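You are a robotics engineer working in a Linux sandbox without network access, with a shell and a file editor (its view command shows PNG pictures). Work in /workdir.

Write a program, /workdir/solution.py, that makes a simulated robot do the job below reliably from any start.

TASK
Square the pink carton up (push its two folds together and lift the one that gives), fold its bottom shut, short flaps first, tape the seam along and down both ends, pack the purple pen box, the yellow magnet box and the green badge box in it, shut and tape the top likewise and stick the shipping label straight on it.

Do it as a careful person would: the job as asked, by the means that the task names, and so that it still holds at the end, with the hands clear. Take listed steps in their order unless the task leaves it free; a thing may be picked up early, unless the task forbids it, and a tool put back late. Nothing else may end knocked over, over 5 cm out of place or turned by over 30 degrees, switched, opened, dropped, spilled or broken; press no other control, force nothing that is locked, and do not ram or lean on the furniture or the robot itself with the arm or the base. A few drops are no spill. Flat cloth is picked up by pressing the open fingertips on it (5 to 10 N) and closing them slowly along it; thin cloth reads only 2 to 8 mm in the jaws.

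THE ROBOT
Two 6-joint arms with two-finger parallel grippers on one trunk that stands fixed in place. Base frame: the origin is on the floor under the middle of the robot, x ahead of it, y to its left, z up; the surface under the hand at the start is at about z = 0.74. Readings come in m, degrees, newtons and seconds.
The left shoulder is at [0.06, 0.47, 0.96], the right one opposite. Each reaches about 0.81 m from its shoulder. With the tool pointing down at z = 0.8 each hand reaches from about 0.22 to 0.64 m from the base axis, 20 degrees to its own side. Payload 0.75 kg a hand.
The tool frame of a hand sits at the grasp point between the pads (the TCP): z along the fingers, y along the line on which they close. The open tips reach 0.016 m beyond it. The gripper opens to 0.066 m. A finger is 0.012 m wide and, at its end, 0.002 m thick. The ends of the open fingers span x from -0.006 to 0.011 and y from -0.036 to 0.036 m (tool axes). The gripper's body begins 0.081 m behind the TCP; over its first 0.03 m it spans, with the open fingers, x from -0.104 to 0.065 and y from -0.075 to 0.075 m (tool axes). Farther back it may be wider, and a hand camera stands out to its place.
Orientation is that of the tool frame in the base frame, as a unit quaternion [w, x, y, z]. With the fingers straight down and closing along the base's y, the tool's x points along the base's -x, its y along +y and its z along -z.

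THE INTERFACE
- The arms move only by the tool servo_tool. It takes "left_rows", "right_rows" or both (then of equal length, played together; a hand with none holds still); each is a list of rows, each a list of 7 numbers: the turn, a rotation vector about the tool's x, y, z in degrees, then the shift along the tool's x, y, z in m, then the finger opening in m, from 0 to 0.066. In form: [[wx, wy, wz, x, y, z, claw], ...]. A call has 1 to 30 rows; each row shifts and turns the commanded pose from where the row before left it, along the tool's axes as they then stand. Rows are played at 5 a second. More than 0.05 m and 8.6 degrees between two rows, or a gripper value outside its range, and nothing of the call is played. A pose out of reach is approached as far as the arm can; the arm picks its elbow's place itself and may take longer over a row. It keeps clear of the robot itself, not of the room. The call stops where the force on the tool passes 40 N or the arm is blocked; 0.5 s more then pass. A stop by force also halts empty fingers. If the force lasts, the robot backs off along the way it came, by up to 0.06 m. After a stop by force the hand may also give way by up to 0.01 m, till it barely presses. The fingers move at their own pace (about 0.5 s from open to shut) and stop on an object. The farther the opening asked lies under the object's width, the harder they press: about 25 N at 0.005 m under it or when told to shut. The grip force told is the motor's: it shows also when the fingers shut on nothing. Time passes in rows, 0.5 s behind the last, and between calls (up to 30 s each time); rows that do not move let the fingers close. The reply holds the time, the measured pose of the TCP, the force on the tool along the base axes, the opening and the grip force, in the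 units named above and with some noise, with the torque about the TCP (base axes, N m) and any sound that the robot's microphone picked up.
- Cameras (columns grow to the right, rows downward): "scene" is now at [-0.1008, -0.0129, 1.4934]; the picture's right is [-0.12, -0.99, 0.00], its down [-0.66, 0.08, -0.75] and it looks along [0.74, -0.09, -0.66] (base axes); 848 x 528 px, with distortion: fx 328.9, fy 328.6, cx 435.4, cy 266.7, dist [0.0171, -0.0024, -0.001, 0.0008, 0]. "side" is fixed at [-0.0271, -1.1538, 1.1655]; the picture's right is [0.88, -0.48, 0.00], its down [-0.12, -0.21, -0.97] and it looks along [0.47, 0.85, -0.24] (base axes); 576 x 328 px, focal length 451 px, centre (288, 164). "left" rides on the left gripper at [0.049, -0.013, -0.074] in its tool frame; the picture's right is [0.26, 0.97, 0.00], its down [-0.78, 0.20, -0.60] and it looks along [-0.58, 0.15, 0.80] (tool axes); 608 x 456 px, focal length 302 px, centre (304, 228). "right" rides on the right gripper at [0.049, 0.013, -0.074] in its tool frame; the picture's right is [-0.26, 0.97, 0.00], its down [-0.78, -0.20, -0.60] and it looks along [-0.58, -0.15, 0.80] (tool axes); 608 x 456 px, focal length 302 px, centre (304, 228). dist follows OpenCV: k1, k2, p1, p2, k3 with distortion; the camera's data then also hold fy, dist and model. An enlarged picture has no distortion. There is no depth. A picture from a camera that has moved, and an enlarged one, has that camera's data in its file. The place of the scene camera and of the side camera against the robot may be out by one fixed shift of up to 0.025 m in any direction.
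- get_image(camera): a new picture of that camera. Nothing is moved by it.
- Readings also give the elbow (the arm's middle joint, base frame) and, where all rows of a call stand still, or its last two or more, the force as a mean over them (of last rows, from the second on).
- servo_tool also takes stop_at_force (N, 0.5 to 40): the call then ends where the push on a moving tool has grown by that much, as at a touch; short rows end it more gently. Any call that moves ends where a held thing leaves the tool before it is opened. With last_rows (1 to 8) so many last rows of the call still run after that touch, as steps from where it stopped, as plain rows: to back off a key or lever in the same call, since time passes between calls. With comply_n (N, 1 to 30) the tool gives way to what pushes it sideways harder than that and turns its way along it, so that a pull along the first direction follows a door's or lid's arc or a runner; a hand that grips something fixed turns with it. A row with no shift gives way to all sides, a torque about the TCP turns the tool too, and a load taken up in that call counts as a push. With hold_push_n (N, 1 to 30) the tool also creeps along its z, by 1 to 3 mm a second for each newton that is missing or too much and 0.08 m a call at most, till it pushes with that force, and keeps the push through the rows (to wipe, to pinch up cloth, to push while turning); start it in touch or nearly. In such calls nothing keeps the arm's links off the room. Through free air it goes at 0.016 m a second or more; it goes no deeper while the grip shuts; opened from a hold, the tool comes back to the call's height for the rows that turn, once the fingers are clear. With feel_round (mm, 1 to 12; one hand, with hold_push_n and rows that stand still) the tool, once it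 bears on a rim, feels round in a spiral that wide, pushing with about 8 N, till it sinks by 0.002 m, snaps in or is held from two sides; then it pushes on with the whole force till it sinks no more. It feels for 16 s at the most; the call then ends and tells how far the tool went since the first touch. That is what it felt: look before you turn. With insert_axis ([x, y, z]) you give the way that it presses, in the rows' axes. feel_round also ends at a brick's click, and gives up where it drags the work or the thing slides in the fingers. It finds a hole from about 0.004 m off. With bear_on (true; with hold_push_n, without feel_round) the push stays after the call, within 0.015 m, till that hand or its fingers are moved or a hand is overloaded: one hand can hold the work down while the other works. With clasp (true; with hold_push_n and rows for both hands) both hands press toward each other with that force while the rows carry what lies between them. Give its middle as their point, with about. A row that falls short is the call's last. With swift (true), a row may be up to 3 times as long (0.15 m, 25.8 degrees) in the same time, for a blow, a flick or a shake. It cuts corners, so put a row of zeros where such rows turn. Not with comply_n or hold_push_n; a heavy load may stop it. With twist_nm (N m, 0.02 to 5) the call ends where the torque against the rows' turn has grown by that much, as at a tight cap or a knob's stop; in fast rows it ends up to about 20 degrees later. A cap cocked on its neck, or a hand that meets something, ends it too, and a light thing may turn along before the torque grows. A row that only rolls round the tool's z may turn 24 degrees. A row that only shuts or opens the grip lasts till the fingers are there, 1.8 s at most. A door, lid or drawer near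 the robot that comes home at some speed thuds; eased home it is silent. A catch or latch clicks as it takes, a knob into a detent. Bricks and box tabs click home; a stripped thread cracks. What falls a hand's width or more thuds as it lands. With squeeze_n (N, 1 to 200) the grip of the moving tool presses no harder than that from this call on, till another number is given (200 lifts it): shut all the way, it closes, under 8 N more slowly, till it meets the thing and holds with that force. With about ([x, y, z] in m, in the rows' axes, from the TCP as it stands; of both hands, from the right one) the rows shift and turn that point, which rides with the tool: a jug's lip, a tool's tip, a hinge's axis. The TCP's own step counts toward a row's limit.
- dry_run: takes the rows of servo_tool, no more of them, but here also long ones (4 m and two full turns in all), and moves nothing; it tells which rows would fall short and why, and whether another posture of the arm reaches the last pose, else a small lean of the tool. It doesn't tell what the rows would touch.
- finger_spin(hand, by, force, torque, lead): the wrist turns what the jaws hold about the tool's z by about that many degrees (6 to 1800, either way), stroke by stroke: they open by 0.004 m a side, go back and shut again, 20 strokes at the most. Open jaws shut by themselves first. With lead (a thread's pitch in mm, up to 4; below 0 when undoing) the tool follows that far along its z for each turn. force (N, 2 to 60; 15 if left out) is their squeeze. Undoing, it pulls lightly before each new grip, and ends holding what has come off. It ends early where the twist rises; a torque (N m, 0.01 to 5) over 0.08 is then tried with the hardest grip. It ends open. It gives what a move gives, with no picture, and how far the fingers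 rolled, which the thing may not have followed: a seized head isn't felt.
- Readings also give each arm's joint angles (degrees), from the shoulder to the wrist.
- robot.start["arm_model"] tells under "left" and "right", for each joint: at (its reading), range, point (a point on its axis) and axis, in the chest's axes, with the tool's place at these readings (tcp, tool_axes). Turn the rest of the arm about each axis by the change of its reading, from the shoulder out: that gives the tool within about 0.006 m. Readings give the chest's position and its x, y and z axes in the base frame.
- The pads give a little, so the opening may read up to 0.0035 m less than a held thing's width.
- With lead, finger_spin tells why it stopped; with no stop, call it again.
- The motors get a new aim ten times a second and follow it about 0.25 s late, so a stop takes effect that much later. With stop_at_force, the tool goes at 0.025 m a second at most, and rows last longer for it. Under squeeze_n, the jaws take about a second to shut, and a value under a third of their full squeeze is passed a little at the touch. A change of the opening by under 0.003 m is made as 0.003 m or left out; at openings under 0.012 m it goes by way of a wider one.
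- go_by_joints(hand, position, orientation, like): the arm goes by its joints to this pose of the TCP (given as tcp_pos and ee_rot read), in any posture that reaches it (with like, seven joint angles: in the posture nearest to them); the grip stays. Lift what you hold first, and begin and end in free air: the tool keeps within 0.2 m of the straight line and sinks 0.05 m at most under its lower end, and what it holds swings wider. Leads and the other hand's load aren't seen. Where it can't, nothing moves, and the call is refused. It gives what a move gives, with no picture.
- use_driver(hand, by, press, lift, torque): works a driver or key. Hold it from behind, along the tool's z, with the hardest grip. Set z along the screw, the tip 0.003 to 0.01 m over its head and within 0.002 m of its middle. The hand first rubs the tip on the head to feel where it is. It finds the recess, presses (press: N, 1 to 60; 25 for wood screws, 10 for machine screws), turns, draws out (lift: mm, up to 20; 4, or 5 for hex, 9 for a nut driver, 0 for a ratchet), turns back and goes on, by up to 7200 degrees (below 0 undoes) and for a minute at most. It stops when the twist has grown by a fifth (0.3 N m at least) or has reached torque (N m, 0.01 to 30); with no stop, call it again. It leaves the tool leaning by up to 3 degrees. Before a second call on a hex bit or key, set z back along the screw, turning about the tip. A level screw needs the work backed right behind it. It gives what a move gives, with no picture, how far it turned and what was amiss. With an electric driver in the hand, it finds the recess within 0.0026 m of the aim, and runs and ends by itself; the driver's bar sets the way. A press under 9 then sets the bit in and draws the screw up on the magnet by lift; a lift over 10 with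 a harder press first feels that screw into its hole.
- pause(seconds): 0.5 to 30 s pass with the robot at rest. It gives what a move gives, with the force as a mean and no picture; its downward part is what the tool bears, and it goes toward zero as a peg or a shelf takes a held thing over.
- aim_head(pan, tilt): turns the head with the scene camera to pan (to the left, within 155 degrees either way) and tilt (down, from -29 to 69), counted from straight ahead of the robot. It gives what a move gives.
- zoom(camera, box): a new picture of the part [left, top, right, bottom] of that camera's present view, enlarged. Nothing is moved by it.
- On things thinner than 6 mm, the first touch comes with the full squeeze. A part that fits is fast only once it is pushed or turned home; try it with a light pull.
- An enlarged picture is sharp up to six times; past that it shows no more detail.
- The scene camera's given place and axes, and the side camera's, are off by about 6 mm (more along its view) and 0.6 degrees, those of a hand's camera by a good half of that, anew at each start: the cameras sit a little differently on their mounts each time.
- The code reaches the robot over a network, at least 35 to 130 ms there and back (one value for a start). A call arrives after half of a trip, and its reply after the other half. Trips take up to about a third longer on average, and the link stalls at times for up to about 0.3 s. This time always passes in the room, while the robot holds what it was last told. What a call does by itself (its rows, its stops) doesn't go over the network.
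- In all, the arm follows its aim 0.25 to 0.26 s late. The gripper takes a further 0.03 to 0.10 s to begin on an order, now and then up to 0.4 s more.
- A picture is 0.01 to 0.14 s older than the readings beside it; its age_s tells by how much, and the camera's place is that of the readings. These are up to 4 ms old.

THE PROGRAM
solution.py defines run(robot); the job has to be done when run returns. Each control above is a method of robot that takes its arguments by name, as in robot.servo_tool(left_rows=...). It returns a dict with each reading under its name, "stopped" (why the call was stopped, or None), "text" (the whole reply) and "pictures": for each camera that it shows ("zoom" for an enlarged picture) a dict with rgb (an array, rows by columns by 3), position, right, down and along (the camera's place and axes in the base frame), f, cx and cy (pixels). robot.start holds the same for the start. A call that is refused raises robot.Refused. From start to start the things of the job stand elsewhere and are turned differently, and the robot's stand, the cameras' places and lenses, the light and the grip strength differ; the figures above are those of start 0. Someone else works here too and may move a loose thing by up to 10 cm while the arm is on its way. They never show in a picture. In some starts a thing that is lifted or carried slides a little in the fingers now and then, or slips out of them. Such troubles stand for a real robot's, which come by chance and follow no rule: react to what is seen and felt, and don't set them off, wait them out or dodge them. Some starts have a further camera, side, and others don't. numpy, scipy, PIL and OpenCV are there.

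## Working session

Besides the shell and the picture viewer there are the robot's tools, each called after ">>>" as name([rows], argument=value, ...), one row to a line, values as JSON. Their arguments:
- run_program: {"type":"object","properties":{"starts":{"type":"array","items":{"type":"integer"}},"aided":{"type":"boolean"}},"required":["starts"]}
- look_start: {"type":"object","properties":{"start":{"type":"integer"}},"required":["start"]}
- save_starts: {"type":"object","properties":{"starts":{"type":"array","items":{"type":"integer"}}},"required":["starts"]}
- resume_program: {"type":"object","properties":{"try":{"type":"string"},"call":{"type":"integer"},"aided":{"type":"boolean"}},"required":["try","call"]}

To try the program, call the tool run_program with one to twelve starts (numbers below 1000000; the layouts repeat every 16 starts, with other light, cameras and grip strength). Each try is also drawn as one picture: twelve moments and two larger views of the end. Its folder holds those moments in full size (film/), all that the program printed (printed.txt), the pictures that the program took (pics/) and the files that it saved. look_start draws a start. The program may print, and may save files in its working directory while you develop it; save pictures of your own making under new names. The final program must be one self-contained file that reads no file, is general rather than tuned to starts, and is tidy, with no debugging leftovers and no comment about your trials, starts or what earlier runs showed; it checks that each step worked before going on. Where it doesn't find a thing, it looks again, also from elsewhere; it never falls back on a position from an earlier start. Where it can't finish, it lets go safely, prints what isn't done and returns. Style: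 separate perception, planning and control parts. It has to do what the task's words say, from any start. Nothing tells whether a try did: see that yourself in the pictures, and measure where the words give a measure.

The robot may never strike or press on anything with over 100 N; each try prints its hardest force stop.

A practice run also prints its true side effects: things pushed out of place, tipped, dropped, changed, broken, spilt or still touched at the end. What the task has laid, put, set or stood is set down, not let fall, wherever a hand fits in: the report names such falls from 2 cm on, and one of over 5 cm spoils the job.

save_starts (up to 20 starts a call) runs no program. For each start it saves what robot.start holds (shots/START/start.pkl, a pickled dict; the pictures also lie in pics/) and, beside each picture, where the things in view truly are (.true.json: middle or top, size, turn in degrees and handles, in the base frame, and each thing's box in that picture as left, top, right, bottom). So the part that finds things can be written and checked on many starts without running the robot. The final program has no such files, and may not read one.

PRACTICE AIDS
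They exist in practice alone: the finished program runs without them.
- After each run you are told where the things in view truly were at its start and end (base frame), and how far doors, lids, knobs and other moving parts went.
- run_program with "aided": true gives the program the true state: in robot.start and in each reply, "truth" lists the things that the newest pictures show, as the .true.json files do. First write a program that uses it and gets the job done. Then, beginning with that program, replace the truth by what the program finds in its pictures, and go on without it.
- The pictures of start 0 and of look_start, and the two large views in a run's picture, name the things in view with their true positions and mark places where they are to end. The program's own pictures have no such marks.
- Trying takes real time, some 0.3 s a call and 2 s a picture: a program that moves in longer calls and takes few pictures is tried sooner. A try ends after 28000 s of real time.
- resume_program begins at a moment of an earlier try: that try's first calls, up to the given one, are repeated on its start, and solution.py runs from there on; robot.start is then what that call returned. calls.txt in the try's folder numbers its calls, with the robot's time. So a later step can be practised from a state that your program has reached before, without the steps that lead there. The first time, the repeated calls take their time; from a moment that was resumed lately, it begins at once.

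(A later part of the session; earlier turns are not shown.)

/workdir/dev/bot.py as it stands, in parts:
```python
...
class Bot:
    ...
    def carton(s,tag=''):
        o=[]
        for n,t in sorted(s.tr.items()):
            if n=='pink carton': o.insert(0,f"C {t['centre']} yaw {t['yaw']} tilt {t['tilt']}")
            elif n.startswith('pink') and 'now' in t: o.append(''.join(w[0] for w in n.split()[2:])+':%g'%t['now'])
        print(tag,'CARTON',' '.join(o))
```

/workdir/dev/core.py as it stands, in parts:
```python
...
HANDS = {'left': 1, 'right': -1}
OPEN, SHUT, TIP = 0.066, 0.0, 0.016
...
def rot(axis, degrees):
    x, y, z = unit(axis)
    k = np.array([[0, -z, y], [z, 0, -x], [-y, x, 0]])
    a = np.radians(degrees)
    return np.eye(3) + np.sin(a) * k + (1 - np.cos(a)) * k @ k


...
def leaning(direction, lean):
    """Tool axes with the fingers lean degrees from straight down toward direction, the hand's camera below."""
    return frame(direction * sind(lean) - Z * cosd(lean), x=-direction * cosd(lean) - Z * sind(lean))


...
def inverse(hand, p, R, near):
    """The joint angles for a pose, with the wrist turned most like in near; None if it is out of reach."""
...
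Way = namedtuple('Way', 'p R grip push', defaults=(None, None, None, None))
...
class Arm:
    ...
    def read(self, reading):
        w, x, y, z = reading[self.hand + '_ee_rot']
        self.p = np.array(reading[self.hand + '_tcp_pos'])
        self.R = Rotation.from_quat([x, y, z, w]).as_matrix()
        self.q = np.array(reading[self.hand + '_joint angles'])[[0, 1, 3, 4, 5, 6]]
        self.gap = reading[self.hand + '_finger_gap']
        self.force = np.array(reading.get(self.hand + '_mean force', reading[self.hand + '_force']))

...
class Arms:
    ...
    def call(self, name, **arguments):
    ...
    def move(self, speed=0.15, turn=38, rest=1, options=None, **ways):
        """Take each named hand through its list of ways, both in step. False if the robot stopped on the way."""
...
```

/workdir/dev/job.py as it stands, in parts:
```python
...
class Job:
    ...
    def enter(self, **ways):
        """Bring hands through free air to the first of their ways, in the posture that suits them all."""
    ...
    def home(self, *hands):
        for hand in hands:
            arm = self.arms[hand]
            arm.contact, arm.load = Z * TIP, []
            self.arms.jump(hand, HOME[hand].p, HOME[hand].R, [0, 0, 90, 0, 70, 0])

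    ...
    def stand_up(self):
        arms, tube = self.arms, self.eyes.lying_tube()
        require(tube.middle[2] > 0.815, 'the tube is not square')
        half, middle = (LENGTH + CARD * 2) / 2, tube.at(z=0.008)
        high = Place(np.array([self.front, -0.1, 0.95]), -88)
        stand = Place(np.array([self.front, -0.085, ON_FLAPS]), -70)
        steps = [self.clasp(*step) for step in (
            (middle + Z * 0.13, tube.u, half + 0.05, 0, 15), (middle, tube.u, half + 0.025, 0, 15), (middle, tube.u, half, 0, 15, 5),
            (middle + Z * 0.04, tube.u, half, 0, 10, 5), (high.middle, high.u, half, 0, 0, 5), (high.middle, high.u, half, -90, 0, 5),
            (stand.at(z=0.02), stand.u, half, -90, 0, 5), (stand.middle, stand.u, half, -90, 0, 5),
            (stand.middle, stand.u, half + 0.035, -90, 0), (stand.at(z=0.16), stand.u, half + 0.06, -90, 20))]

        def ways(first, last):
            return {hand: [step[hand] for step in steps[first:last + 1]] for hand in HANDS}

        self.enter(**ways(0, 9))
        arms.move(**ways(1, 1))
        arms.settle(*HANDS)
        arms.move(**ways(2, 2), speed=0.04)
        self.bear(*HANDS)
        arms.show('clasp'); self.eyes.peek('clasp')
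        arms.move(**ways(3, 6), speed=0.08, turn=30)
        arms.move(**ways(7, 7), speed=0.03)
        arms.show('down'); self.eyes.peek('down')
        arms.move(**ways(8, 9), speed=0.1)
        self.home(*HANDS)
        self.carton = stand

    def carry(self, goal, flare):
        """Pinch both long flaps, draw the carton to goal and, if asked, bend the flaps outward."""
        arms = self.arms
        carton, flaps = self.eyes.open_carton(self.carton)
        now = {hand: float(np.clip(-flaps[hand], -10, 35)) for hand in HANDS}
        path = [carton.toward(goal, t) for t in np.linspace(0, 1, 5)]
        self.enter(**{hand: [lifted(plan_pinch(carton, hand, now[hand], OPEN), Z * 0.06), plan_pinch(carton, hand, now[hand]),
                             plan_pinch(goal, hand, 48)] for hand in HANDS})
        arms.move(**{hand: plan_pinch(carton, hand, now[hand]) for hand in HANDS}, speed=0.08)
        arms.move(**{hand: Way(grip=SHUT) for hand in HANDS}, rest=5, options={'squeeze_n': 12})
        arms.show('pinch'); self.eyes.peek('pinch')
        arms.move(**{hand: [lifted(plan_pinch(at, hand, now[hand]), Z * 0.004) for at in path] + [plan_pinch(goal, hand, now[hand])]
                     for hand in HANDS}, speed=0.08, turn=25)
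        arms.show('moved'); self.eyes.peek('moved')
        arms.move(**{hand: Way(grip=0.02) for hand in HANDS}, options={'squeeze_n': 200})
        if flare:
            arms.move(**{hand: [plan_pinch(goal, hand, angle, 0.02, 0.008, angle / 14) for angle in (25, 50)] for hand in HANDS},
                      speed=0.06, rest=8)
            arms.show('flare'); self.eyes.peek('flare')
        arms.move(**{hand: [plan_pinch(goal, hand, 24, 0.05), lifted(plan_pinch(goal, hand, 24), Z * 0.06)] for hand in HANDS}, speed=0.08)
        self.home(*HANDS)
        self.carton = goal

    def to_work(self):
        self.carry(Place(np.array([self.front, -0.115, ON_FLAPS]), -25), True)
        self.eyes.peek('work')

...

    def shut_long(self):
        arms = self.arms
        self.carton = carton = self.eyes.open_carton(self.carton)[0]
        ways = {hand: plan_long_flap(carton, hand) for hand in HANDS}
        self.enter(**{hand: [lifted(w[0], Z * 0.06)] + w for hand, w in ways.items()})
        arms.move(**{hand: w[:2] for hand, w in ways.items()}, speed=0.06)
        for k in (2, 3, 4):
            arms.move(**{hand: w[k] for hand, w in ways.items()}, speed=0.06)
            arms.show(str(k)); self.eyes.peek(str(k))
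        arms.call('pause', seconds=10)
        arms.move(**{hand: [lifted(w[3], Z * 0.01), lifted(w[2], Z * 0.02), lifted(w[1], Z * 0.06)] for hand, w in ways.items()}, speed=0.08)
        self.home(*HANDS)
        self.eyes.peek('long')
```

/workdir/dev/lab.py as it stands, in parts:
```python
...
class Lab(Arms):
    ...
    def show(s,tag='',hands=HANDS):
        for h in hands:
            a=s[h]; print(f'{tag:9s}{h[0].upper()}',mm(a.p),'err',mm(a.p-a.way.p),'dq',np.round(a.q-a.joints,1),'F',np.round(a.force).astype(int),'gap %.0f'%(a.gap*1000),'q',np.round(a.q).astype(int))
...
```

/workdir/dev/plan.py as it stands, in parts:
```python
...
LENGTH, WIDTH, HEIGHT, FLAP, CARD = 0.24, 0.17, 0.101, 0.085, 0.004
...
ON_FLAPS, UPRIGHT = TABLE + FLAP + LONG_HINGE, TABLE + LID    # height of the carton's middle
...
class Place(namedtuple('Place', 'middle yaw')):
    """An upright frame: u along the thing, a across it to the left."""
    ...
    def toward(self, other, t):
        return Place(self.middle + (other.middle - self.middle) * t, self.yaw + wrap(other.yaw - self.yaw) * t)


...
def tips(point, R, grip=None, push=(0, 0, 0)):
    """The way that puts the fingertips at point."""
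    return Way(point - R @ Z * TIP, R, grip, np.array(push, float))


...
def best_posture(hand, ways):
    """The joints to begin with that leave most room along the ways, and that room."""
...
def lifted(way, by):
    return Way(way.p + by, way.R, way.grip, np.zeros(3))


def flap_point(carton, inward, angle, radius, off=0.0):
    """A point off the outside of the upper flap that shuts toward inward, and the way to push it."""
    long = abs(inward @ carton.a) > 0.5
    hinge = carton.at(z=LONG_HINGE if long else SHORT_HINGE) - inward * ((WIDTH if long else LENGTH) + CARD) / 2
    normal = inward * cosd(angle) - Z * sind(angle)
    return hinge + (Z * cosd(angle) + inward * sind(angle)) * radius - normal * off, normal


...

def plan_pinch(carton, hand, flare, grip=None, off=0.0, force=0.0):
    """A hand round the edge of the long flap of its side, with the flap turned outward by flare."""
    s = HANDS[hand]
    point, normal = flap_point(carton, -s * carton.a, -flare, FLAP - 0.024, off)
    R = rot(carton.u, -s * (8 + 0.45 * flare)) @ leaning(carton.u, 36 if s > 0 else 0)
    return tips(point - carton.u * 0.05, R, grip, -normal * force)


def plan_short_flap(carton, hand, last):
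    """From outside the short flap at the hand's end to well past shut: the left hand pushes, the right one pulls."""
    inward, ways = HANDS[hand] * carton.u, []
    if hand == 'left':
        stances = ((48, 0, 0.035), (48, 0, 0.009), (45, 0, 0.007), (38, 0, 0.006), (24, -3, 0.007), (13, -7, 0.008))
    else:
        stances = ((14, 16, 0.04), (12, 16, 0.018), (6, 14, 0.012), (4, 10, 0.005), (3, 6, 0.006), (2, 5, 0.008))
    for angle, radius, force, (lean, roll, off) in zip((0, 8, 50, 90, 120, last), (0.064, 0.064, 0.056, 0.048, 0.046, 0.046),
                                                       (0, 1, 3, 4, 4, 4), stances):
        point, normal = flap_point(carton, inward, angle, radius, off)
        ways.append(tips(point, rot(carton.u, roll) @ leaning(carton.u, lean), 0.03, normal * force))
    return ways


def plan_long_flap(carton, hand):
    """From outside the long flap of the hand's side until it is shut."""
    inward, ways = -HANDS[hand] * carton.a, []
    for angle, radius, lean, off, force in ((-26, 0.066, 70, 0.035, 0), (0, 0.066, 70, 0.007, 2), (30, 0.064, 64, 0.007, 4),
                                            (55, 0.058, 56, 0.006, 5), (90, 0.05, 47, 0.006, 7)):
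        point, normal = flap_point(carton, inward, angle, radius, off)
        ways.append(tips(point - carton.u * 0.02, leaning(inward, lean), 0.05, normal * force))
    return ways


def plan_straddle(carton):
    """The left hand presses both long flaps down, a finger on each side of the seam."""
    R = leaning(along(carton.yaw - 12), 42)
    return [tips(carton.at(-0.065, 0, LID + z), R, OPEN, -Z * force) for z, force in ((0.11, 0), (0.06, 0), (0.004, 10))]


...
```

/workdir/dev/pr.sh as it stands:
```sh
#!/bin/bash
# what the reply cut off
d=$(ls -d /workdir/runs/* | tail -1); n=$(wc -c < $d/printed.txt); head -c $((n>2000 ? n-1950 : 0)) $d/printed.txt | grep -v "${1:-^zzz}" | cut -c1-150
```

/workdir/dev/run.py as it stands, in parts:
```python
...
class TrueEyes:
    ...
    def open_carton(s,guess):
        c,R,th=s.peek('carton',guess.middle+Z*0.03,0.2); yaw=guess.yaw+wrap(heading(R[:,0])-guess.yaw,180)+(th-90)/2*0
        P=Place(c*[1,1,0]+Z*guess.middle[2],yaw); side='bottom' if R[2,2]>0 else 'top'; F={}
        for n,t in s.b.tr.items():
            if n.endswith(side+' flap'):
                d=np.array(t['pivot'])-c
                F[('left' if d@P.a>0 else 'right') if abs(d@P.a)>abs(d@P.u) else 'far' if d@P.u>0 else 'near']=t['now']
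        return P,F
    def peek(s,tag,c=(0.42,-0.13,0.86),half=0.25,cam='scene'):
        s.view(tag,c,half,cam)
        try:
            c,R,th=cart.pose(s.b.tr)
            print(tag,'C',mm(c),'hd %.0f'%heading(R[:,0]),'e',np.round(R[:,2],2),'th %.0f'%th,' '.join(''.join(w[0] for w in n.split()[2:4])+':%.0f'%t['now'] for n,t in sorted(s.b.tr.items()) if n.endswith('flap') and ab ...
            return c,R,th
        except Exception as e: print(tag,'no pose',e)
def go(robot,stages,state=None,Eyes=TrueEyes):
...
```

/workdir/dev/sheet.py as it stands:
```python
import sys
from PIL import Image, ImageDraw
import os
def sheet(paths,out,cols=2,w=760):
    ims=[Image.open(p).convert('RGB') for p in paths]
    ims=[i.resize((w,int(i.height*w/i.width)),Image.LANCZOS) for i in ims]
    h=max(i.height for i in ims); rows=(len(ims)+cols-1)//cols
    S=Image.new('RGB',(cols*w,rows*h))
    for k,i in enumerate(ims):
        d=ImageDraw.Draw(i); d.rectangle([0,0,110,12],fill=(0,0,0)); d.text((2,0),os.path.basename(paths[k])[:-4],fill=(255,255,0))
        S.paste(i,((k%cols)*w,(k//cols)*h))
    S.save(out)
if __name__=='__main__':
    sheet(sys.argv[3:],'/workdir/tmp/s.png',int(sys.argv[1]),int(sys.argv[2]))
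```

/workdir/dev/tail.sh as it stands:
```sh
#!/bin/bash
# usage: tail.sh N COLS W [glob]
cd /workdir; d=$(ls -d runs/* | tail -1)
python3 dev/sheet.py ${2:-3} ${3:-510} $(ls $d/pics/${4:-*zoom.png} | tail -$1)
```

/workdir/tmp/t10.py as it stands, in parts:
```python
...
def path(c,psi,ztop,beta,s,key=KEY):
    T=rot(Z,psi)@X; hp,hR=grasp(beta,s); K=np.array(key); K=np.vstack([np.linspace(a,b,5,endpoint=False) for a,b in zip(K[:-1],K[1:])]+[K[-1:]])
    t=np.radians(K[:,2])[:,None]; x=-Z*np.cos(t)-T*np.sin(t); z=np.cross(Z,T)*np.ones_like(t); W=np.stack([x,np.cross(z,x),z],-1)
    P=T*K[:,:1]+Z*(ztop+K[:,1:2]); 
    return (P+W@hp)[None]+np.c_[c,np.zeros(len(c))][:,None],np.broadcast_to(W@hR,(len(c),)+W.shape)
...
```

>>> resume_program(try="057_start15", call=115, aided=true)

```text
start 15: the program ran to its end; ended at 198 s after 18 calls; force stops 0; side effects: order carton back is still touched; order carton back bottom is still touched; order carton right bottom is still touched; picture: runs/061_start15/film.png
truly, at the start (base frame, m): pink carton middle [0.47, -0.105, 0.742], turned -90.0 degrees; purple pen box middle [0.453, 0.189, 0.755], turned 16.0 degrees; pink carton inside top [0.425, -0.105, 0.828], turned -90.0 degrees; yellow magnet box middle [0.379, 0.06, 0.756], turned 91.0 degrees; green badge box middle [0.477, 0.059, 0.758], turned 7.0 degrees; shipping label middle [0.6, 0.12, 0.815], turned -90.0 degrees; pink carton back bottom flap middle [0.376, -0.275, 0.752], turned to 0.0 degrees (shut 90.0, open 0.0); pink carton front bottom flap middle [0.376, -0.105, 0.742], turned to 0.0 degrees (shut 90.0, open 0.0); pink carton left bottom flap middle [0.38, -0.07, 0.749], turned to 0.0 degrees (shut 90.0, open 0.0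); pink carton back wall middle [0.47, -0.275, 0.752], turned to 178.0 degrees (shut 90.0, open 0.0); pink carton right bottom flap middle [0.38, -0.31, 0.745], turned to -0.0 degrees (shut 90.0, open 0.0); pink carton left wall middle [0.47, -0.07, 0.749], turned to 2.0 degrees (shut 90.0, open 0.0); pink carton right wall middle [0.47, -0.31, 0.745], turned to 2.0 degrees (shut 90.0, open 0.0); pink carton back top flap middle [0.564, -0.275, 0.752], turned to 0.0 degrees (shut 90.0, open 0.0); pink carton front top flap middle [0.564, -0.105, 0.742], turned to 0.0 degrees (shut 90.0, open 0.0); pink carton left top flap middle [0.56, -0.07, 0.749], turned to 0.0 degrees (shut 90.0, open 0.0)
truly, at the end (base frame, m): pink carton middle [0.296, -0.224, 0.876], turned 12.0 degrees; purple pen box middle [0.463, 0.272, 0.755], turned -14.0 degrees; pink carton inside top [0.278, -0.139, 0.92], turned 12.0 degrees; yellow magnet box middle [0.462, 0.373, 0.756], turned 167.0 degrees; green badge box middle [0.382, 0.427, 0.758], turned -13.0 degrees; shipping label middle [0.6, 0.12, 0.815], turned -90.0 degrees; pink carton right bottom flap middle [0.472, -0.134, 0.964], turned to -17.0 degrees (shut 90.0, open 0.0); pink carton right wall middle [0.462, -0.128, 0.876], turned to 44.8 degrees (shut 90.0, open 0.0); pink carton back bottom flap middle [0.386, -0.063, 0.966], turned to -20.6 degrees (shut 90.0, open 0.0); pink carton back wall middle [0.389, -0.079, 0.875], turned to 135.2 degrees (shut 90.0, open 0.0); pink carton left bottom flap middle [0.224, -0.174, 0.966], turned to 1.4 degrees (shut 90.0, open 0.0); pink carton left wall middle [0.223, -0.175, 0.876], turned to 44.8 degrees (shut 90.0, open 0.0); pink carton right top flap middle [0.462, -0.13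, 0.786], turned to -0.0 degrees (shut 90.0, open 0.0); pink carton front bottom flap middle [0.298, -0.237, 0.968], turned to -19.7 degrees (shut 90.0, open 0.0); pink carton back top flap middle [0.387, -0.071, 0.782], turned to -12.9 degrees (shut 90.0, open 0.0); pink carton left top flap middle [0.223, -0.176, 0.786], turned to -0.4 degrees (shut 90.0, open 0.0)
truly, parts that move: pink carton back bottom flap turns from 90 (shut) to 0 (open) degrees: 0 at the start, -23.2 to 0 on the way, -20.6 at the end; pink carton front bottom flap turns from 90 (shut) to 0 (open) degrees: 0 at the start, -19.8 to 0 on the way, -19.7 at the end; pink carton left bottom flap turns from 90 (shut) to 0 (open) degrees: 0 at the start, 0 to 4.5 on the way, 1.4 at the end; pink carton back wall turns from 90 (shut) to 0 (open) degrees: 178 at the start, 89.6 to 178 on the way, 135.2 at the end; pink carton right bottom flap turns from 90 (shut) to 0 (open) degrees: -0 at the start, -17 to 10 on the way, -17 at the end; pink carton left wall turns from 90 (shut) to 0 (open) degrees: 2 at the start, 2 to 90.4 on the way, 44.8 at the end; pink carton right wall turns from 90 (shut) to 0 (open) degrees: 2 at the start, 2 to 90.4 on the way, 44.8 at the end; pink carton back top flap turns from 90 (shut) to 0 (open) degrees: 0 at the start, -14.2 to 1.2 on the way, -12.9 at the end
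carton C [ 406 -113  876] hd -27 e [ 0. -0.  1.] th 90 fb:-20
   room left 23
   room right 32
in C [ 406 -113  876] hd -27 e [0. 0. 1.] th 90 bb:-20 fb:-20
0        L [253 -36 997] err [-2  1 -1] dq [ 0.2 -0.2  0.6 -0.1 -0.4  0.2] F [0 0 1] gap 30 q [ 82  20  88 -50  52  80]
0        R [ 545 -189 1003] err [1 0 1] dq [ 0.   0.1 -0.3 -0.2  0.1  0.3] F [2 0 2] gap 30 q [32 27 65 -4 67 62]
0 C [ 406 -113  876] hd -27 e [0. 0. 1.] th 90 bb:-20 fb:-20
1        L [287 -50 996] err [ 0  2 -2] dq [-0.1 -0.2  0.6  0.  -0.3  0.1] F [-3  4  0] gap 30 q [ 78  24  82 -48  51  75]
1        R [ 518 -174  999] err [ 1  1 -5] dq [ 0.   0.7 -0.2 -0.   0.  -0. ] F [7 2 0] gap 30 q [34 25 69 -3 67 63]
1 C [ 403 -113  876] hd -27 e [0. 0. 1.] th 84 bb:-20 fb:-20 lb:4 rb:7
2        L [333 -62 971] err [11  8 -5] dq [-1.3  0.2  0.4  0.3 -0.1 -0.3] F [-2  5 -1] gap 30 q [ 73  31  74 -42  50  67]
2        R [ 472 -148  980] err [-8  8 -4] dq [1.  0.3 0.  0.6 0.4 0.1] F [5 2 4] gap 30 q [38 24 73  1 68 64]
2 C [ 343 -138  876] hd 7 e [ 0. -0.  1.] th 54 bb:-18 fb:-20 rb:6
3        L [330 -76 955] err [-1  0 13] dq [ 0.1 -1.4  0.2  0.1 -0.2  0.5] F [-4  6 13] gap 31 q [ 72  34  68 -33  52  60]
3        R [ 470 -153  939] err [ 0 -4 -5] dq [-0.4  0.4  0.3  0.1  0.1  0.2] F [ 1 -1  2] gap 30 q [38 27 75  1 68 65]
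3 C [ 341 -149  876] hd 10 e [-0.    0.01  1.  ] th 48 bb:-23 bt:-12 fb:-20 rb:10
4        L [320 -81 942] err [-11  -7  21] dq [ 1.1 -1.7 -0.6  0.6  0.4  0.1] F [-2  7 17] gap 30 q [ 69  39  57 -14  62  46]
4        R [ 481 -160  924] err [ 6 -9  2] dq [-1.1  0.1 -0.6 -0.6  0.9  0.4] F [-5 -5  5] gap 30 q [37 32 71 -1 72 65]
4 C [ 342 -151  875] hd 11 e [-0.    0.01  1.  ] th 46 bb:-21 bt:-14 fb:-20
5        L [307 -85 934] err [-22 -13  22] dq [ 2.1 -1.9 -0.3  0.9  0.1  0. ] F [-3  3 14] gap 30 q [66 44 48 -2 72 39]
5        R [ 505 -173  918] err [ 17 -16  16] dq [-2.1 -0.9 -1.6 -0.8  1.  -0. ] F [-4 -3 13] gap 30 q [34 34 67  0 72 63]
5 C [ 342 -152  876] hd 12 e [-0.    0.01  1.  ] th 45 bb:-21 bt:-13 fb:-20 rb:-17
MARK sh call 133 t 198.1
```

```bash
cd /workdir; dev/tail.sh 6 3 510
```

```text
(no output)
```

View /workdir/tmp/s.png

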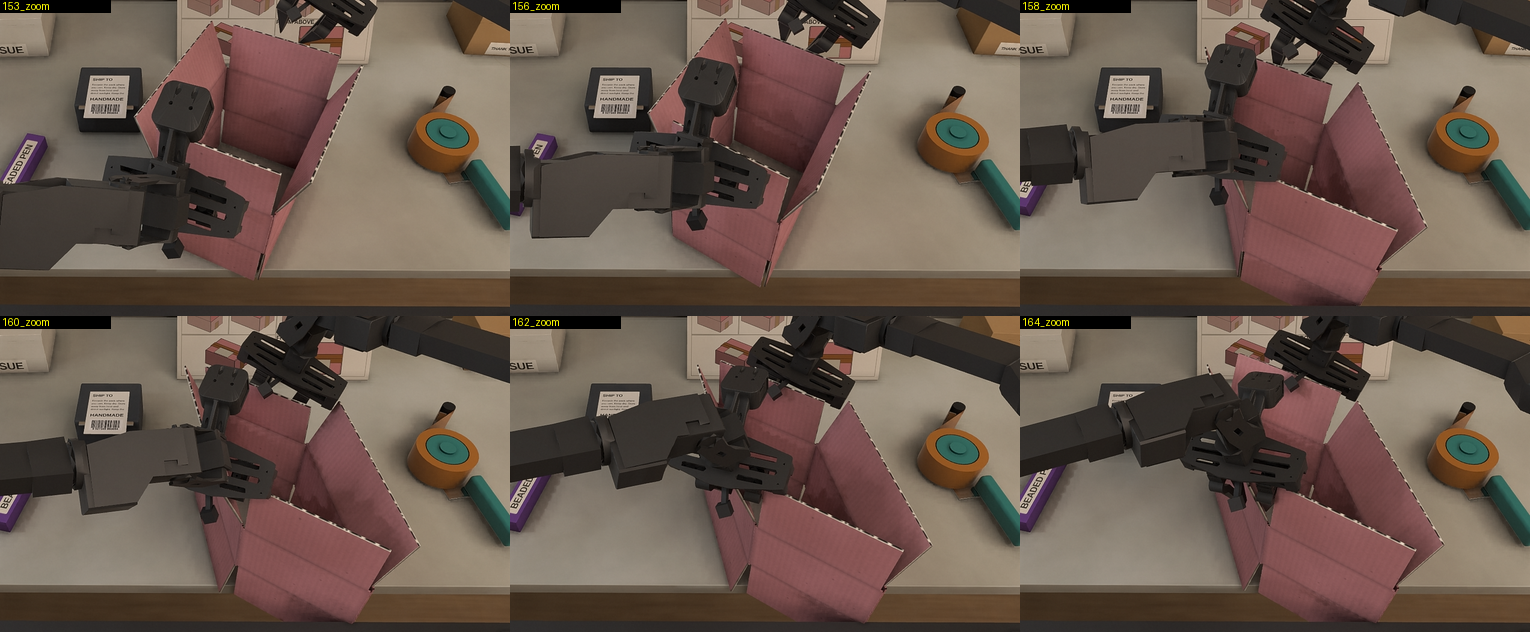

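```bash
cd /workdir
python3 - <<'F'
import re
s=open('dev/plan.py').read()
a=s.index('def plan_short_flap'); b=s.index('def plan_straddle')
s=s[:a]+'''def plan_short_flap(carton, hand, last):
    """From outside the short flap at the hand's end to well past shut, with the fingers' ends square to it at first."""
    inward, ways = HANDS[hand] * carton.u, []
    for angle, radius, lean, swing, off, force in (
            (0, 0.066, 74, 0, 0.035, 0), (3, 0.066, 74, 0, 0.004, 1), (30, 0.064, 62, 0, 0.004, 3), (55, 0.058, 46, 0, 0.004, 4),
            (90, 0.05, 28, -10, 0.005, 4), (120, 0.047, 14, -20, 0.008, 4), (last, 0.047, 5, -20, 0.011, 4)):
        point, normal = flap_point(carton, inward, angle, radius, off)
        ways.append(tips(point, leaning(rot(Z, swing) @ inward, lean), 0.025, normal * force))
    return ways


def plan_long_flap(carton, hand):
    """From outside the long flap of the hand's side until it is shut."""
    inward, ways = -HANDS[hand] * carton.a, []
    for angle, radius, lean, off, force in ((-26, 0.066, 70, 0.035, 0), (0, 0.066, 70, 0.007, 2), (30, 0.064, 64, 0.007, 4),
                                            (55, 0.058, 56, 0.006, 5), (90, 0.05, 47, 0.006, 7)):
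        point, normal = flap_point(carton, inward, angle, radius, off)
        ways.append(tips(point - carton.u * 0.02, leaning(inward, lean), 0.05, normal * force))
    return ways


'''+s[b:]
open('dev/plan.py','w').write(s)
F
cat tmp/t22.py | head -30; cat > tmp/t23.py <<'F'
import sys; sys.path.insert(0,'/workdir/dev')
from plan import *
for x in (0.40,0.425):
  for y in (-0.05,-0.085):
    for yaw in (-60,-70,-80,-90):
        for z in (ON_FLAPS,UPRIGHT):
            c=Place(np.array([x,y,z]),yaw); out=[]
            for h in HANDS:
                w=plan_short_flap(c,h,148); q,r=best_posture(h,[lifted(w[0],Z*0.04)]+w); out.append('%4.0f%s'%(r,'f' if q is not None and q[4]<0 else ' '))
            for h in HANDS:
                T=Place(np.array([x,-0.105,z]),-23)
                q,r=best_posture(h,[lifted(plan_pinch(c,h,20,OPEN),Z*0.06),plan_pinch(c,h,20),plan_pinch(c,h,48),plan_pinch(T,h,20)]); out.append('%4.0f%s'%(r,'f' if q is not None and q[4]<0 else ' '))
            print(x,y,yaw,'%.2f'%z,*out,end=' | ')
        print()
F
python3 tmp/t23.py
```

```text
import sys; sys.path.insert(0,'/workdir/dev'); sys.path.insert(0,'/workdir/tmp')
from t20 import *
for top in (0,1):
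  for x,y,yaw in ((0.40,-0.115,-25),(0.42,-0.115,-25),(0.425,-0.125,-30),(0.40,-0.10,-20),(0.40,-0.105,-28),(0.42,-0.105,-28),(0.43,-0.095,-24)):
    C=Place(np.array([x,y,UPRIGHT if top else ON_FLAPS]),yaw); L={}
    for h in HANDS:
        w=plan_short_flap(C,h,152); L['sh'+h[0]]=(h,[lifted(w[0],Z*0.04)]+w+[lifted(w[3],Z*0.11)])
        w=plan_long_flap(C,h); L['lo'+h[0]]=(h,[lifted(w[0],Z*0.06)]+w)
    L['str']=('left',plan_straddle(C)); L['side']=('left',plan_side_hold(C));L['both']=('left',plan_straddle(C)+plan_side_hold(C))
    print(top,x,y,yaw,fmt(L))
0.4 -0.05 -60 0.88  -31f   22    16    28  | 0.4 -0.05 -60 0.79  -25f   20     2    19  | 
0.4 -0.05 -70 0.88   10    32    18    17  | 0.4 -0.05 -70 0.79    3    30     5     8  | 
0.4 -0.05 -80 0.88   25    32   -90     8  | 0.4 -0.05 -80 0.79   21    29   -90    -0  | 
0.4 -0.05 -90 0.88   29    32   -90     1  | 0.4 -0.05 -90 0.79   24    27   -90  -307  | 
0.4 -0.085 -60 0.88    1f   19    17    24  | 0.4 -0.085 -60 0.79    2f   21     4    19  | 
0.4 -0.085 -70 0.88    5    29     3    17  | 0.4 -0.085 -70 0.79   -4    31     7     7  | 
0.4 -0.085 -80 0.88   23    32   -90     7  | 0.4 -0.085 -80 0.79   18    29   -90    -2  | 
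0.4 -0.085 -90 0.88   16    31   -90    -0  | 0.4 -0.085 -90 0.79   17    27   -90  -306  | 
0.425 -0.05 -60 0.88  -34    20    17    28  | 0.425 -0.05 -60 0.79  -46    15     5    24  | 
0.425 -0.05 -70 0.88   14    31    -3    21  | 0.425 -0.05 -70 0.79    7    27     8    12  | 
0.425 -0.05 -80 0.88   26    33   -90    11  | 0.425 -0.05 -80 0.79   22    30   -90     3  | 
0.425 -0.05 -90 0.88   23    32   -90     4  | 0.425 -0.05 -90 0.79   20    28   -90    -3  | 
0.425 -0.085 -60 0.88  -37f   17    18    24  | 0.425 -0.085 -60 0.79  -23f   16     7    19  | 
0.425 -0.085 -70 0.88   10    28   -90    21  | 0.425 -0.085 -70 0.79    3    27    -4    11  | 
0.425 -0.085 -80 0.88   13    33   -90    11  | 0.425 -0.085 -80 0.79   15    30   -90     2  | 
0.425 -0.085 -90 0.88    1    32   -90     3  | 0.425 -0.085 -90 0.79   12    28   -90    -5  | 
```

```bash
cd /workdir; cat > tmp/t24.py <<'F'
import sys; sys.path.insert(0,'/workdir/dev')
from plan import *
def qs(h,ways,q=None):
    q=best_posture(h,ways)[0] if q is None else q; out=[]
    for w in ways:
        q2=inverse(h,w.p,w.R,q) if q is not None else None
        if q2 is None: out.append('None'); continue
        q=q2; out.append(' '.join('%d'%v for v in q))
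    return ' | '.join(out)
if __name__=='__main__':
  for z in (ON_FLAPS,UPRIGHT):
    c=Place(np.array([0.41,-0.06,z]),-80); T=Place(np.array([0.41,-0.105,z]),-23)
    for h in HANDS:
        print(h,qs(h,plan_short_flap(c,h,148)))
        print(h,'pinch',qs(h,[plan_pinch(T,h,20),plan_pinch(c.toward(T,.5),h,20),plan_pinch(c,h,20),plan_pinch(c,h,48),lifted(plan_pinch(c,h,20),Z*.06)]))
F
python3 tmp/t24.py
```

```text
left 30 9 121 105 49 -131 | 35 12 116 107 45 -130 | 39 14 106 84 34 -104 | 44 19 93 45 36 -65 | 46 29 74 22 57 -52 | 49 38 59 11 73 -53 | 51 42 55 3 79 -49
left pinch 55 17 87 -10 36 44 | 40 26 73 26 48 -17 | None | None | None
right 7 21 102 75 83 -123 | 11 21 102 77 79 -122 | 18 19 98 67 70 -112 | 24 18 93 50 64 -97 | 33 18 92 28 56 -69 | 38 22 86 10 60 -45 | 40 26 81 3 67 -41
right pinch 43 -4 108 7 60 63 | 59 3 99 -6 61 113 | 68 21 73 -14 76 150 | 75 16 88 -29 65 165 | 68 21 62 -14 87 147
left 30 22 124 117 54 -149 | 35 24 118 119 51 -147 | 39 24 110 103 35 -128 | 44 26 98 61 28 -85 | 46 35 80 26 45 -59 | 49 43 67 12 61 -55 | 51 47 62 4 67 -49
left pinch 55 23 95 -16 23 50 | 40 30 82 34 37 -27 | 34 54 38 37 73 -46 | None | 34 56 23 36 83 -38
right 7 31 104 76 80 -135 | 11 31 104 80 77 -135 | 18 28 103 72 66 -125 | 24 26 99 56 56 -109 | 33 25 98 33 44 -78 | 38 29 92 12 47 -48 | 40 33 87 3 55 -42
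right pinch 43 1 118 9 44 60 | 59 8 108 -8 46 116 | 68 24 84 -16 62 154 | 75 21 96 -33 53 174 | 68 21 77 -15 72 151
```

```bash
cd /workdir; grep MARK runs/057*/printed.txt; python3 - <<'F'
s=open('dev/job.py').read()
a=s.index('    def to_work'); b=s.index('    def shut_long')
s=s[:a]+'''    def to_side(self):
        self.carry(Place(np.array([self.front + 0.01, -0.055, self.carton.middle[2]]), -72), True)

    def to_work(self):
        self.carry(Place(np.array([self.front, -0.105, self.carton.middle[2]]), -23), False)

    def shut_short(self, near=148):
        arms = self.arms
        self.carton = carton = self.eyes.open_carton(self.carton)[0]
        ways = {'left': plan_short_flap(carton, 'left', near), 'right': plan_short_flap(carton, 'right', 148)}
        self.enter(**{hand: [lifted(w[0], Z * 0.04)] + w for hand, w in ways.items()})
        for k in ((0, 3), (3, 4), (4, 5), (5, 7)):
            arms.move(**{hand: w[k[0]:k[1]] for hand, w in ways.items()}, speed=0.06, turn=30)
            arms.show('short'); self.eyes.peek('short')
        arms.call('pause', seconds=25)
        arms.move(**{hand: [lifted(w[5], Z * 0.005), lifted(w[4], Z * 0.02), lifted(w[4], Z * 0.11)] for hand, w in ways.items()}, speed=0.08)
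        self.home(*HANDS)

'''+s[b:]
s=s.replace("stand = Place(np.array([self.front, -0.085, ON_FLAPS]), -70)","stand = Place(np.array([self.front + 0.01, -0.07, ON_FLAPS]), -72)")
s=s.replace("""        arms.show('pinch'); self.eyes.peek('pinch')\n""","").replace("""        arms.show('moved'); self.eyes.peek('moved')\n""","").replace("""            arms.show('flare'); self.eyes.peek('flare')\n""","")
open('dev/job.py','w').write(s)
F
cat > solution.py <<'F'
import sys; sys.path.insert(0,'/workdir/dev')
from run import *
def short(j): j.shut_short(131)
def run(robot): go(robot,['to_side',short,'to_work','shut_long'],'/workdir/runs/057_start15/stand_up.pkl')
F
```

```text
MARK square call 70 t 100.3
MARK overbend call 82 t 122.0
MARK stand_up call 98 t 151.9
MARK to_work call 115 t 181.9
```

>>> resume_program(try="057_start15", call=98, aided=true)

```text
start 15: the program ran to its end; ended at 170 s after 10 calls; force stops 0; side effects: none; picture: runs/062_start15/film.png
truly, at the start (base frame, m): pink carton middle [0.47, -0.105, 0.742], turned -90.0 degrees; purple pen box middle [0.453, 0.189, 0.755], turned 16.0 degrees; pink carton inside top [0.425, -0.105, 0.828], turned -90.0 degrees; yellow magnet box middle [0.379, 0.06, 0.756], turned 91.0 degrees; green badge box middle [0.477, 0.059, 0.758], turned 7.0 degrees; shipping label middle [0.6, 0.12, 0.815], turned -90.0 degrees; pink carton back bottom flap middle [0.376, -0.275, 0.752], turned to 0.0 degrees (shut 90.0, open 0.0); pink carton front bottom flap middle [0.376, -0.105, 0.742], turned to 0.0 degrees (shut 90.0, open 0.0); pink carton left bottom flap middle [0.38, -0.07, 0.749], turned to 0.0 degrees (shut 90.0, open 0.0); pink carton back wall middle [0.47, -0.275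, 0.752], turned to 178.0 degrees (shut 90.0, open 0.0); pink carton right bottom flap middle [0.38, -0.31, 0.745], turned to -0.0 degrees (shut 90.0, open 0.0); pink carton left wall middle [0.47, -0.07, 0.749], turned to 2.0 degrees (shut 90.0, open 0.0); pink carton right wall middle [0.47, -0.31, 0.745], turned to 2.0 degrees (shut 90.0, open 0.0); pink carton back top flap middle [0.564, -0.275, 0.752], turned to 0.0 degrees (shut 90.0, open 0.0); pink carton front top flap middle [0.564, -0.105, 0.742], turned to 0.0 degrees (shut 90.0, open 0.0); pink carton left top flap middle [0.56, -0.07, 0.749], turned to 0.0 degrees (shut 90.0, open 0.0)
truly, at the end (base frame, m): pink carton middle [0.322, -0.075, 0.876], turned -75.0 degrees; purple pen box middle [0.463, 0.272, 0.755], turned -14.0 degrees; pink carton inside top [0.406, -0.052, 0.921], turned -75.0 degrees; yellow magnet box middle [0.462, 0.373, 0.756], turned 167.0 degrees; green badge box middle [0.382, 0.427, 0.758], turned -13.0 degrees; shipping label middle [0.6, 0.12, 0.815], turned -90.0 degrees; pink carton front bottom flap middle [0.322, -0.075, 0.97], turned to -0.7 degrees (shut 90.0, open 0.0); pink carton back bottom flap middle [0.492, -0.032, 0.97], turned to -1.4 degrees (shut 90.0, open 0.0); pink carton left bottom flap middle [0.375, 0.064, 0.966], turned to -0.0 degrees (shut 90.0, open 0.0); pink carton back wall middle [0.491, -0.032, 0.876], turned to 91.0 degrees (shut 90.0, open 0.0); pink carton left wall middle [0.375, 0.064, 0.876], turned to 89.0 degrees (shut 90.0, open 0.0); pink carton right bottom flap middle [0.438, -0.171, 0.966], turned to -0.0 degrees (shut 90.0, open 0.0); pink carton front top flap middle [0.323, -0.074, 0.783], turned to 1.1 degrees (shut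 90.0, open 0.0); pink carton back top flap middle [0.49, -0.032, 0.783], turned to 0.9 degrees (shut 90.0, open 0.0); pink carton right wall middle [0.439, -0.171, 0.876], turned to 89.0 degrees (shut 90.0, open 0.0); pink carton left top flap middle [0.375, 0.064, 0.787], turned to 0.0 degrees (shut 90.0, open 0.0)
truly, parts that move: pink carton back bottom flap turns from 90 (shut) to 0 (open) degrees: 0 at the start, -4.6 to 0 on the way, -1.4 at the end; pink carton front bottom flap turns from 90 (shut) to 0 (open) degrees: 0 at the start, -5.8 to 0.3 on the way, -0.7 at the end; pink carton left bottom flap turns from 90 (shut) to 0 (open) degrees: 0 at the start, 0 to 0 on the way, -0 at the end; pink carton back wall turns from 90 (shut) to 0 (open) degrees: 178 at the start, 45 to 178 on the way, 91 at the end; pink carton right bottom flap turns from 90 (shut) to 0 (open) degrees: -0 at the start, -0 to -0 on the way, -0 at the end; pink carton left wall turns from 90 (shut) to 0 (open) degrees: 2 at the start, 2 to 135 on the way, 89 at the end; pink carton right wall turns from 90 (shut) to 0 (open) degrees: 2 at the start, 2 to 135 on the way, 89 at the end; pink carton back top flap turns from 90 (shut) to 0 (open) degrees: 0 at the start, 0 to 1.3 on the way, 0.9 at the end
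carton C [386 -87 876] hd -72 e [-0.  0.  1.] th 89 
   room left -1
   room right 17
TROUBLE to_side the left arm does not reach [0.53  0.046 0.972]
trouble C [407 -54 876] hd -75 e [-0. -0.  1.] th 89
```

```bash
cd /workdir; cat > tmp/t25.py <<'F'
import sys; sys.path.insert(0,'/workdir/dev'); sys.path.insert(0,'/workdir/tmp')
from t24 import *
def pinch(carton,hand,flare,u,lean,roll0,out=0):
    s=HANDS[hand]
    point,normal=flap_point(carton,-s*carton.a,-flare,FLAP-0.024)
    R=rot(carton.u,-s*(roll0+0.45*min(flare,20)))@leaning(carton.u,lean)
    return tips(point+carton.u*u+s*carton.a*out,R)
for hand,us,leans in (('left',(-0.05,-0.08),(30,36,42)),('right',(-0.05,0,0.05),(-15,0,12))):
  for u in us:
    for lean in leans:
      for roll0 in (8,3):
        res=[]
        for f in (0.40,0.425):
          for z in (ON_FLAPS,UPRIGHT):
            S=Place(np.array([f+.01,-0.055,z]),-75); T=Place(np.array([f,-0.105,z]),-21); P=Place(np.array([f-.01,0,z]),-20)
            g=lambda c,fl,**k:pinch(c,hand,fl,u,lean,roll0,**k)
            A=[lifted(g(S,20),Z*.06),g(S,20),g(S.toward(T,.5),20),g(T,20),lifted(g(T,20),Z*.06)]
            B=[lifted(g(S,0),Z*.06),g(S,0),g(S,50,out=.013)] if z==ON_FLAPS else [lifted(g(P,0),Z*.06),g(P,0),g(P,50,out=.013),g(P,20),g(P.toward(S,.5),20),g(S,20)]
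            res+=['%4.0f'%best_posture(hand,w)[1] for w in (A,B)]
        print(hand,u,lean,roll0,*res)
F
python3 tmp/t25.py
```

```text
left -0.05 30 8  -90  -90    3   14  -90  -90  -90   -5
left -0.05 30 3  -90  -90   12   17  -90  -90  -90    8
left -0.05 36 8  -90  -90   13    1  -90  -90    3    6
left -0.05 36 3   -1    5   16   10  -90  -90   11   10
left -0.05 42 8   13   15   -5  -28  -90  -90    2  -31
left -0.05 42 3   17   20    2  -17    0    2    5   -7
left -0.08 30 8  -90   -6   17   12  -90  -90    5   14
left -0.08 30 3    0    8   21   16  -90  -90   14   16
left -0.08 36 8   13   16    9   -6  -90  -90   10   -3
left -0.08 36 3   19   22   11    7    1    5   14    7
left -0.08 42 8   11   27  -19  -29   13   14  -10  -42
left -0.08 42 3   14   31   -6  -34   15   20   -4  -22
right -0.05 -15 8   29   33   27   30   30   36   27   30
right -0.05 -15 3   31   36   29   31   31   30   30   31
right -0.05 0 8   29   24   26   26   29   17   27   29
right -0.05 0 3   30   16   29   30   30    7   30   32
right -0.05 12 8   26    1   22   22   23  -90   25   25
right -0.05 12 3   20  -90   26   26   15  -90   29   29
right 0 -15 8   28   38   26   28   29   37   26   28
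right 0 -15 3   30   37   28   30   30   36   29   31
right 0 0 8   29   27   27   29   29   31   28   31
right 0 0 3   31   29   30   32   31   26   30   32
right 0 12 8   28   22   23   23   28   20   26   26
right 0 12 3   28   16   28   28   28   12   29   31
right 0.05 -15 8   27   38   24   27   28   37   25   27
right 0.05 -15 3   29   37   27   29   30   37   28   18
right 0.05 0 8   29   32   27   30   29   36   27   30
right 0.05 0 3   30   33   29   32   31   31   30   31
right 0.05 12 8   28   25   25   25   29   27   27   29
right 0.05 12 3   30   22   29   31   30   21   29   32
```

```bash
cd /workdir; python3 - <<'F'
s=open('dev/plan.py').read()
a=s.index('def plan_pinch'); b=s.index('def plan_short_flap')
s=s[:a]+'''def plan_pinch(carton, hand, flare, lean, grip=None, out=0.0, force=0.0):
    """A hand round the edge of the long flap of its side, with the flap turned outward by flare."""
    s = HANDS[hand]
    point, normal = flap_point(carton, -s * carton.a, -flare, FLAP - 0.024)
    R = rot(carton.u, -s * (3 + 0.45 * min(flare, 20))) @ leaning(carton.u, lean)
    return tips(point - carton.u * (0.075 if s > 0 else 0) + carton.a * s * out, R, grip, -normal * force)


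def plan_carry(carton, goal, hand, flare, bend):
    """A hand's ways to pinch its flap, to draw the carton to goal, and to bend the flap outward and let go."""
    def stages(lean):
        take = plan_pinch(carton, hand, flare, lean)
        draw = [lifted(plan_pinch(carton.toward(goal, t), hand, flare, lean), Z * 0.004) for t in np.linspace(0, 1, 5)]
        bent = [plan_pinch(goal, hand, angle, lean, 0.03, 0.013, angle / 14) for angle in (25, 50) if bend]
        free = plan_pinch(goal, hand, 22 if bend else flare, lean, 0.05)
        return ([lifted(take, Z * 0.05)._replace(grip=OPEN), take], draw + [plan_pinch(goal, hand, flare, lean)],
                bent, [free, lifted(free, Z * 0.05)])
    return max(map(stages, (30, 34, 38, 42) if hand == 'left' else (0, -10)), key=lambda s: best_posture(hand, sum(s, []))[1])


'''+s[b:]
open('dev/plan.py','w').write(s)
s=open('dev/job.py').read()
a=s.index('    def carry'); b=s.index('    def to_side')
s=s[:a]+'''    def carry(self, goal, bend):
        """Pinch both long flaps, draw the carton to goal and, if asked, bend the flaps outward."""
        arms = self.arms
        carton, flaps = self.eyes.open_carton(self.carton)
        plans = {hand: plan_carry(carton, goal, hand, float(np.clip(-flaps[hand], -10, 35)), bend) for hand in HANDS}
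        take, draw, bent, leave = ({hand: plans[hand][k] for hand in HANDS} for k in range(4))
        self.enter(**{hand: sum(plans[hand], []) for hand in HANDS})
        arms.move(**take, speed=0.08)
        arms.move(**{hand: Way(grip=SHUT) for hand in HANDS}, rest=5, options={'squeeze_n': 12})
        arms.show('pinch')
        arms.move(**draw, speed=0.08, turn=25)
        arms.move(**{hand: Way(grip=0.03) for hand in HANDS}, options={'squeeze_n': 200})
        if bend:
            arms.move(**bent, speed=0.06, rest=8)
        arms.move(**leave, speed=0.08)
        self.home(*HANDS)
        self.carton = goal

'''+s[b:]
open('dev/job.py','w').write(s)
F
```

```text
(no output)
```

>>> resume_program(try="057_start15", call=98, aided=true)

```text
start 15: the program ran to its end; ended at 227 s after 31 calls; force stops 0; side effects: none; picture: runs/063_start15/film.png
truly, at the start (base frame, m): pink carton middle [0.47, -0.105, 0.742], turned -90.0 degrees; purple pen box middle [0.453, 0.189, 0.755], turned 16.0 degrees; pink carton inside top [0.425, -0.105, 0.828], turned -90.0 degrees; yellow magnet box middle [0.379, 0.06, 0.756], turned 91.0 degrees; green badge box middle [0.477, 0.059, 0.758], turned 7.0 degrees; shipping label middle [0.6, 0.12, 0.815], turned -90.0 degrees; pink carton back bottom flap middle [0.376, -0.275, 0.752], turned to 0.0 degrees (shut 90.0, open 0.0); pink carton front bottom flap middle [0.376, -0.105, 0.742], turned to 0.0 degrees (shut 90.0, open 0.0); pink carton left bottom flap middle [0.38, -0.07, 0.749], turned to 0.0 degrees (shut 90.0, open 0.0); pink carton back wall middle [0.47, -0.275, 0.752], turned to 178.0 degrees (shut 90.0, open 0.0); pink carton right bottom flap middle [0.38, -0.31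, 0.745], turned to -0.0 degrees (shut 90.0, open 0.0); pink carton left wall middle [0.47, -0.07, 0.749], turned to 2.0 degrees (shut 90.0, open 0.0); pink carton right wall middle [0.47, -0.31, 0.745], turned to 2.0 degrees (shut 90.0, open 0.0); pink carton back top flap middle [0.564, -0.275, 0.752], turned to 0.0 degrees (shut 90.0, open 0.0); pink carton front top flap middle [0.564, -0.105, 0.742], turned to 0.0 degrees (shut 90.0, open 0.0); pink carton left top flap middle [0.56, -0.07, 0.749], turned to 0.0 degrees (shut 90.0, open 0.0)
truly, at the end (base frame, m): pink carton middle [0.306, -0.055, 0.876], turned -88.0 degrees; purple pen box middle [0.463, 0.272, 0.755], turned -14.0 degrees; pink carton inside top [0.392, -0.052, 0.921], turned -88.0 degrees; yellow magnet box middle [0.462, 0.373, 0.756], turned 167.0 degrees; green badge box middle [0.382, 0.427, 0.758], turned -13.0 degrees; shipping label middle [0.6, 0.12, 0.815], turned -90.0 degrees; pink carton right wall middle [0.397, -0.172, 0.876], turned to 91.2 degrees (shut 90.0, open 0.0); teal tape gun middle [0.494, -0.516, 0.769], turned 10.0 degrees; pink carton right bottom flap middle [0.395, -0.129, 0.92], turned to 94.3 degrees (shut 90.0, open 0.0); pink carton right top flap middle [0.397, -0.172, 0.787], turned to -0.0 degrees (shut 90.0, open 0.0); pink carton front bottom flap middle [0.3, -0.055, 0.97], turned to -7.9 degrees (shut 90.0, open 0.0)
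truly, parts that move: pink carton back bottom flap turns from 90 (shut) to 0 (open) degrees: 0 at the start, -28.2 to 0 on the way, -11.7 at the end; pink carton front bottom flap turns from 90 (shut) to 0 (open) degrees: 0 at the start, -21.9 to 0.3 on the way, -7.9 at the end; pink carton left bottom flap turns from 90 (shut) to 0 (open) degrees: 0 at the start, -1.4 to 124.9 on the way, 75.6 at the end; pink carton back wall turns from 90 (shut) to 0 (open) degrees: 178 at the start, 66.5 to 178 on the way, 88.8 at the end; pink carton right bottom flap turns from 90 (shut) to 0 (open) degrees: -0 at the start, -0 to 154.3 on the way, 94.3 at the end; pink carton left wall turns from 90 (shut) to 0 (open) degrees: 2 at the start, 2 to 113.5 on the way, 91.2 at the end; pink carton right wall turns from 90 (shut) to 0 (open) degrees: 2 at the start, 2 to 113.5 on the way, 91.2 at the end; pink carton back top flap turns from 90 (shut) to 0 (open) degrees: 0 at the start, -2.1 to 1.3 on the way, -0.3 at the end
carton C [386 -87 876] hd -72 e [-0.  0.  1.] th 89 
   room left 34
   room right 36
pinch    L [440  23 995] err [-2  1 -6] dq [ 0.1 -0.   1.   0.2 -0.4 -0.6] F [0 0 1] gap 3 q [ 43  24  78  31  45 -44]
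pinch    R [ 302 -118 1001] err [-2 -1 -4] dq [ 0.   0.1  0.4  0.1 -0.1  0. ] F [0 0 0] gap 4 q [ 52   9  91   7  73 122]
MARK to_side call 111 t 179.7
carton C [396 -50 876] hd -86 e [-0. -0.  1.] th 97 fb:-8
   room left 29
   room right 32
short    L [388  59 988] err [0 1 0] dq [-0.  -0.3  0.2 -0.2 -0.1 -0.2] F [-4  6  2] gap 25 q [  37   15  106   80   42 -106]
short    R [ 403 -156  989] err [-1  1  1] dq [ 0.3 -0.1 -0.1 -0.4 -0.1  0.3] F [ 0 -4 -1] gap 25 q [  21   13  108   72   62 -113]
short C [396 -51 876] hd -87 e [-0. -0.  1.] th 94 bb:-12 fb:-8 lb:22 rb:23
short    L [390  38 975] err [ 0 -1  5] dq [-0.1 -0.3 -0.   0.4 -0.1 -0.6] F [0 3 5] gap 25 q [ 42  18  94  49  42 -74]
short    R [ 400 -134  974] err [-3  4  3] dq [ 0.7 -0.3 -0.1  0.  -0.3 -0.1] F [-3 -2  5] gap 25 q [ 29  13 102  53  56 -94]
short C [392 -51 876] hd -87 e [-0. -0.  1.] th 94 bb:-12 bt:-2 fb:-8 lb:46 rb:48
short    L [393  28 948] err [ 1 -1  6] dq [ 0.1 -0.2 -0.6 -0.4  0.2 -0. ] F [-1  0  5] gap 25 q [ 46  28  75  24  59 -60]
short    R [ 402 -127  948] err [1 2 6] dq [ 0.2 -0.5 -0.3 -0.1 -0.4  0.1] F [-2 -1  8] gap 25 q [ 37  15  97  26  50 -61]
short C [393 -50 876] hd -87 e [-0. -0.  1.] th 94 bb:-12 fb:-8 lb:79 rb:76
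short    L [391  31 920] err [0 0 3] dq [ 0.1 -0.3  0.1 -0.4 -0.1  0.3] F [-3 -1  4] gap 25 q [ 52  40  56   4  81 -55]
short    R [ 407 -145  907] err [ 5 -6  2] dq [-0.7 -0.2  0.  -0.7  0.2 -0. ] F [-2  1  4] gap 25 q [ 42  24  86   2  66 -32]
short C [392 -50 876] hd -88 e [-0. -0.  1.] th 92 bb:-12 fb:-8 lb:123 rb:154
MARK short call 128 t 227.3
carton C [393 -50 876] hd -88 e [-0.  0.  1.] th 91 fb:-8 rb:94
CRASH KeyError('left') [('go', 55), ('to_work', 215), ('carry', 197)]
```

```bash
cd /workdir; dev/pr.sh; dev/tail.sh 12 4 400
```

```text
(no output)
```

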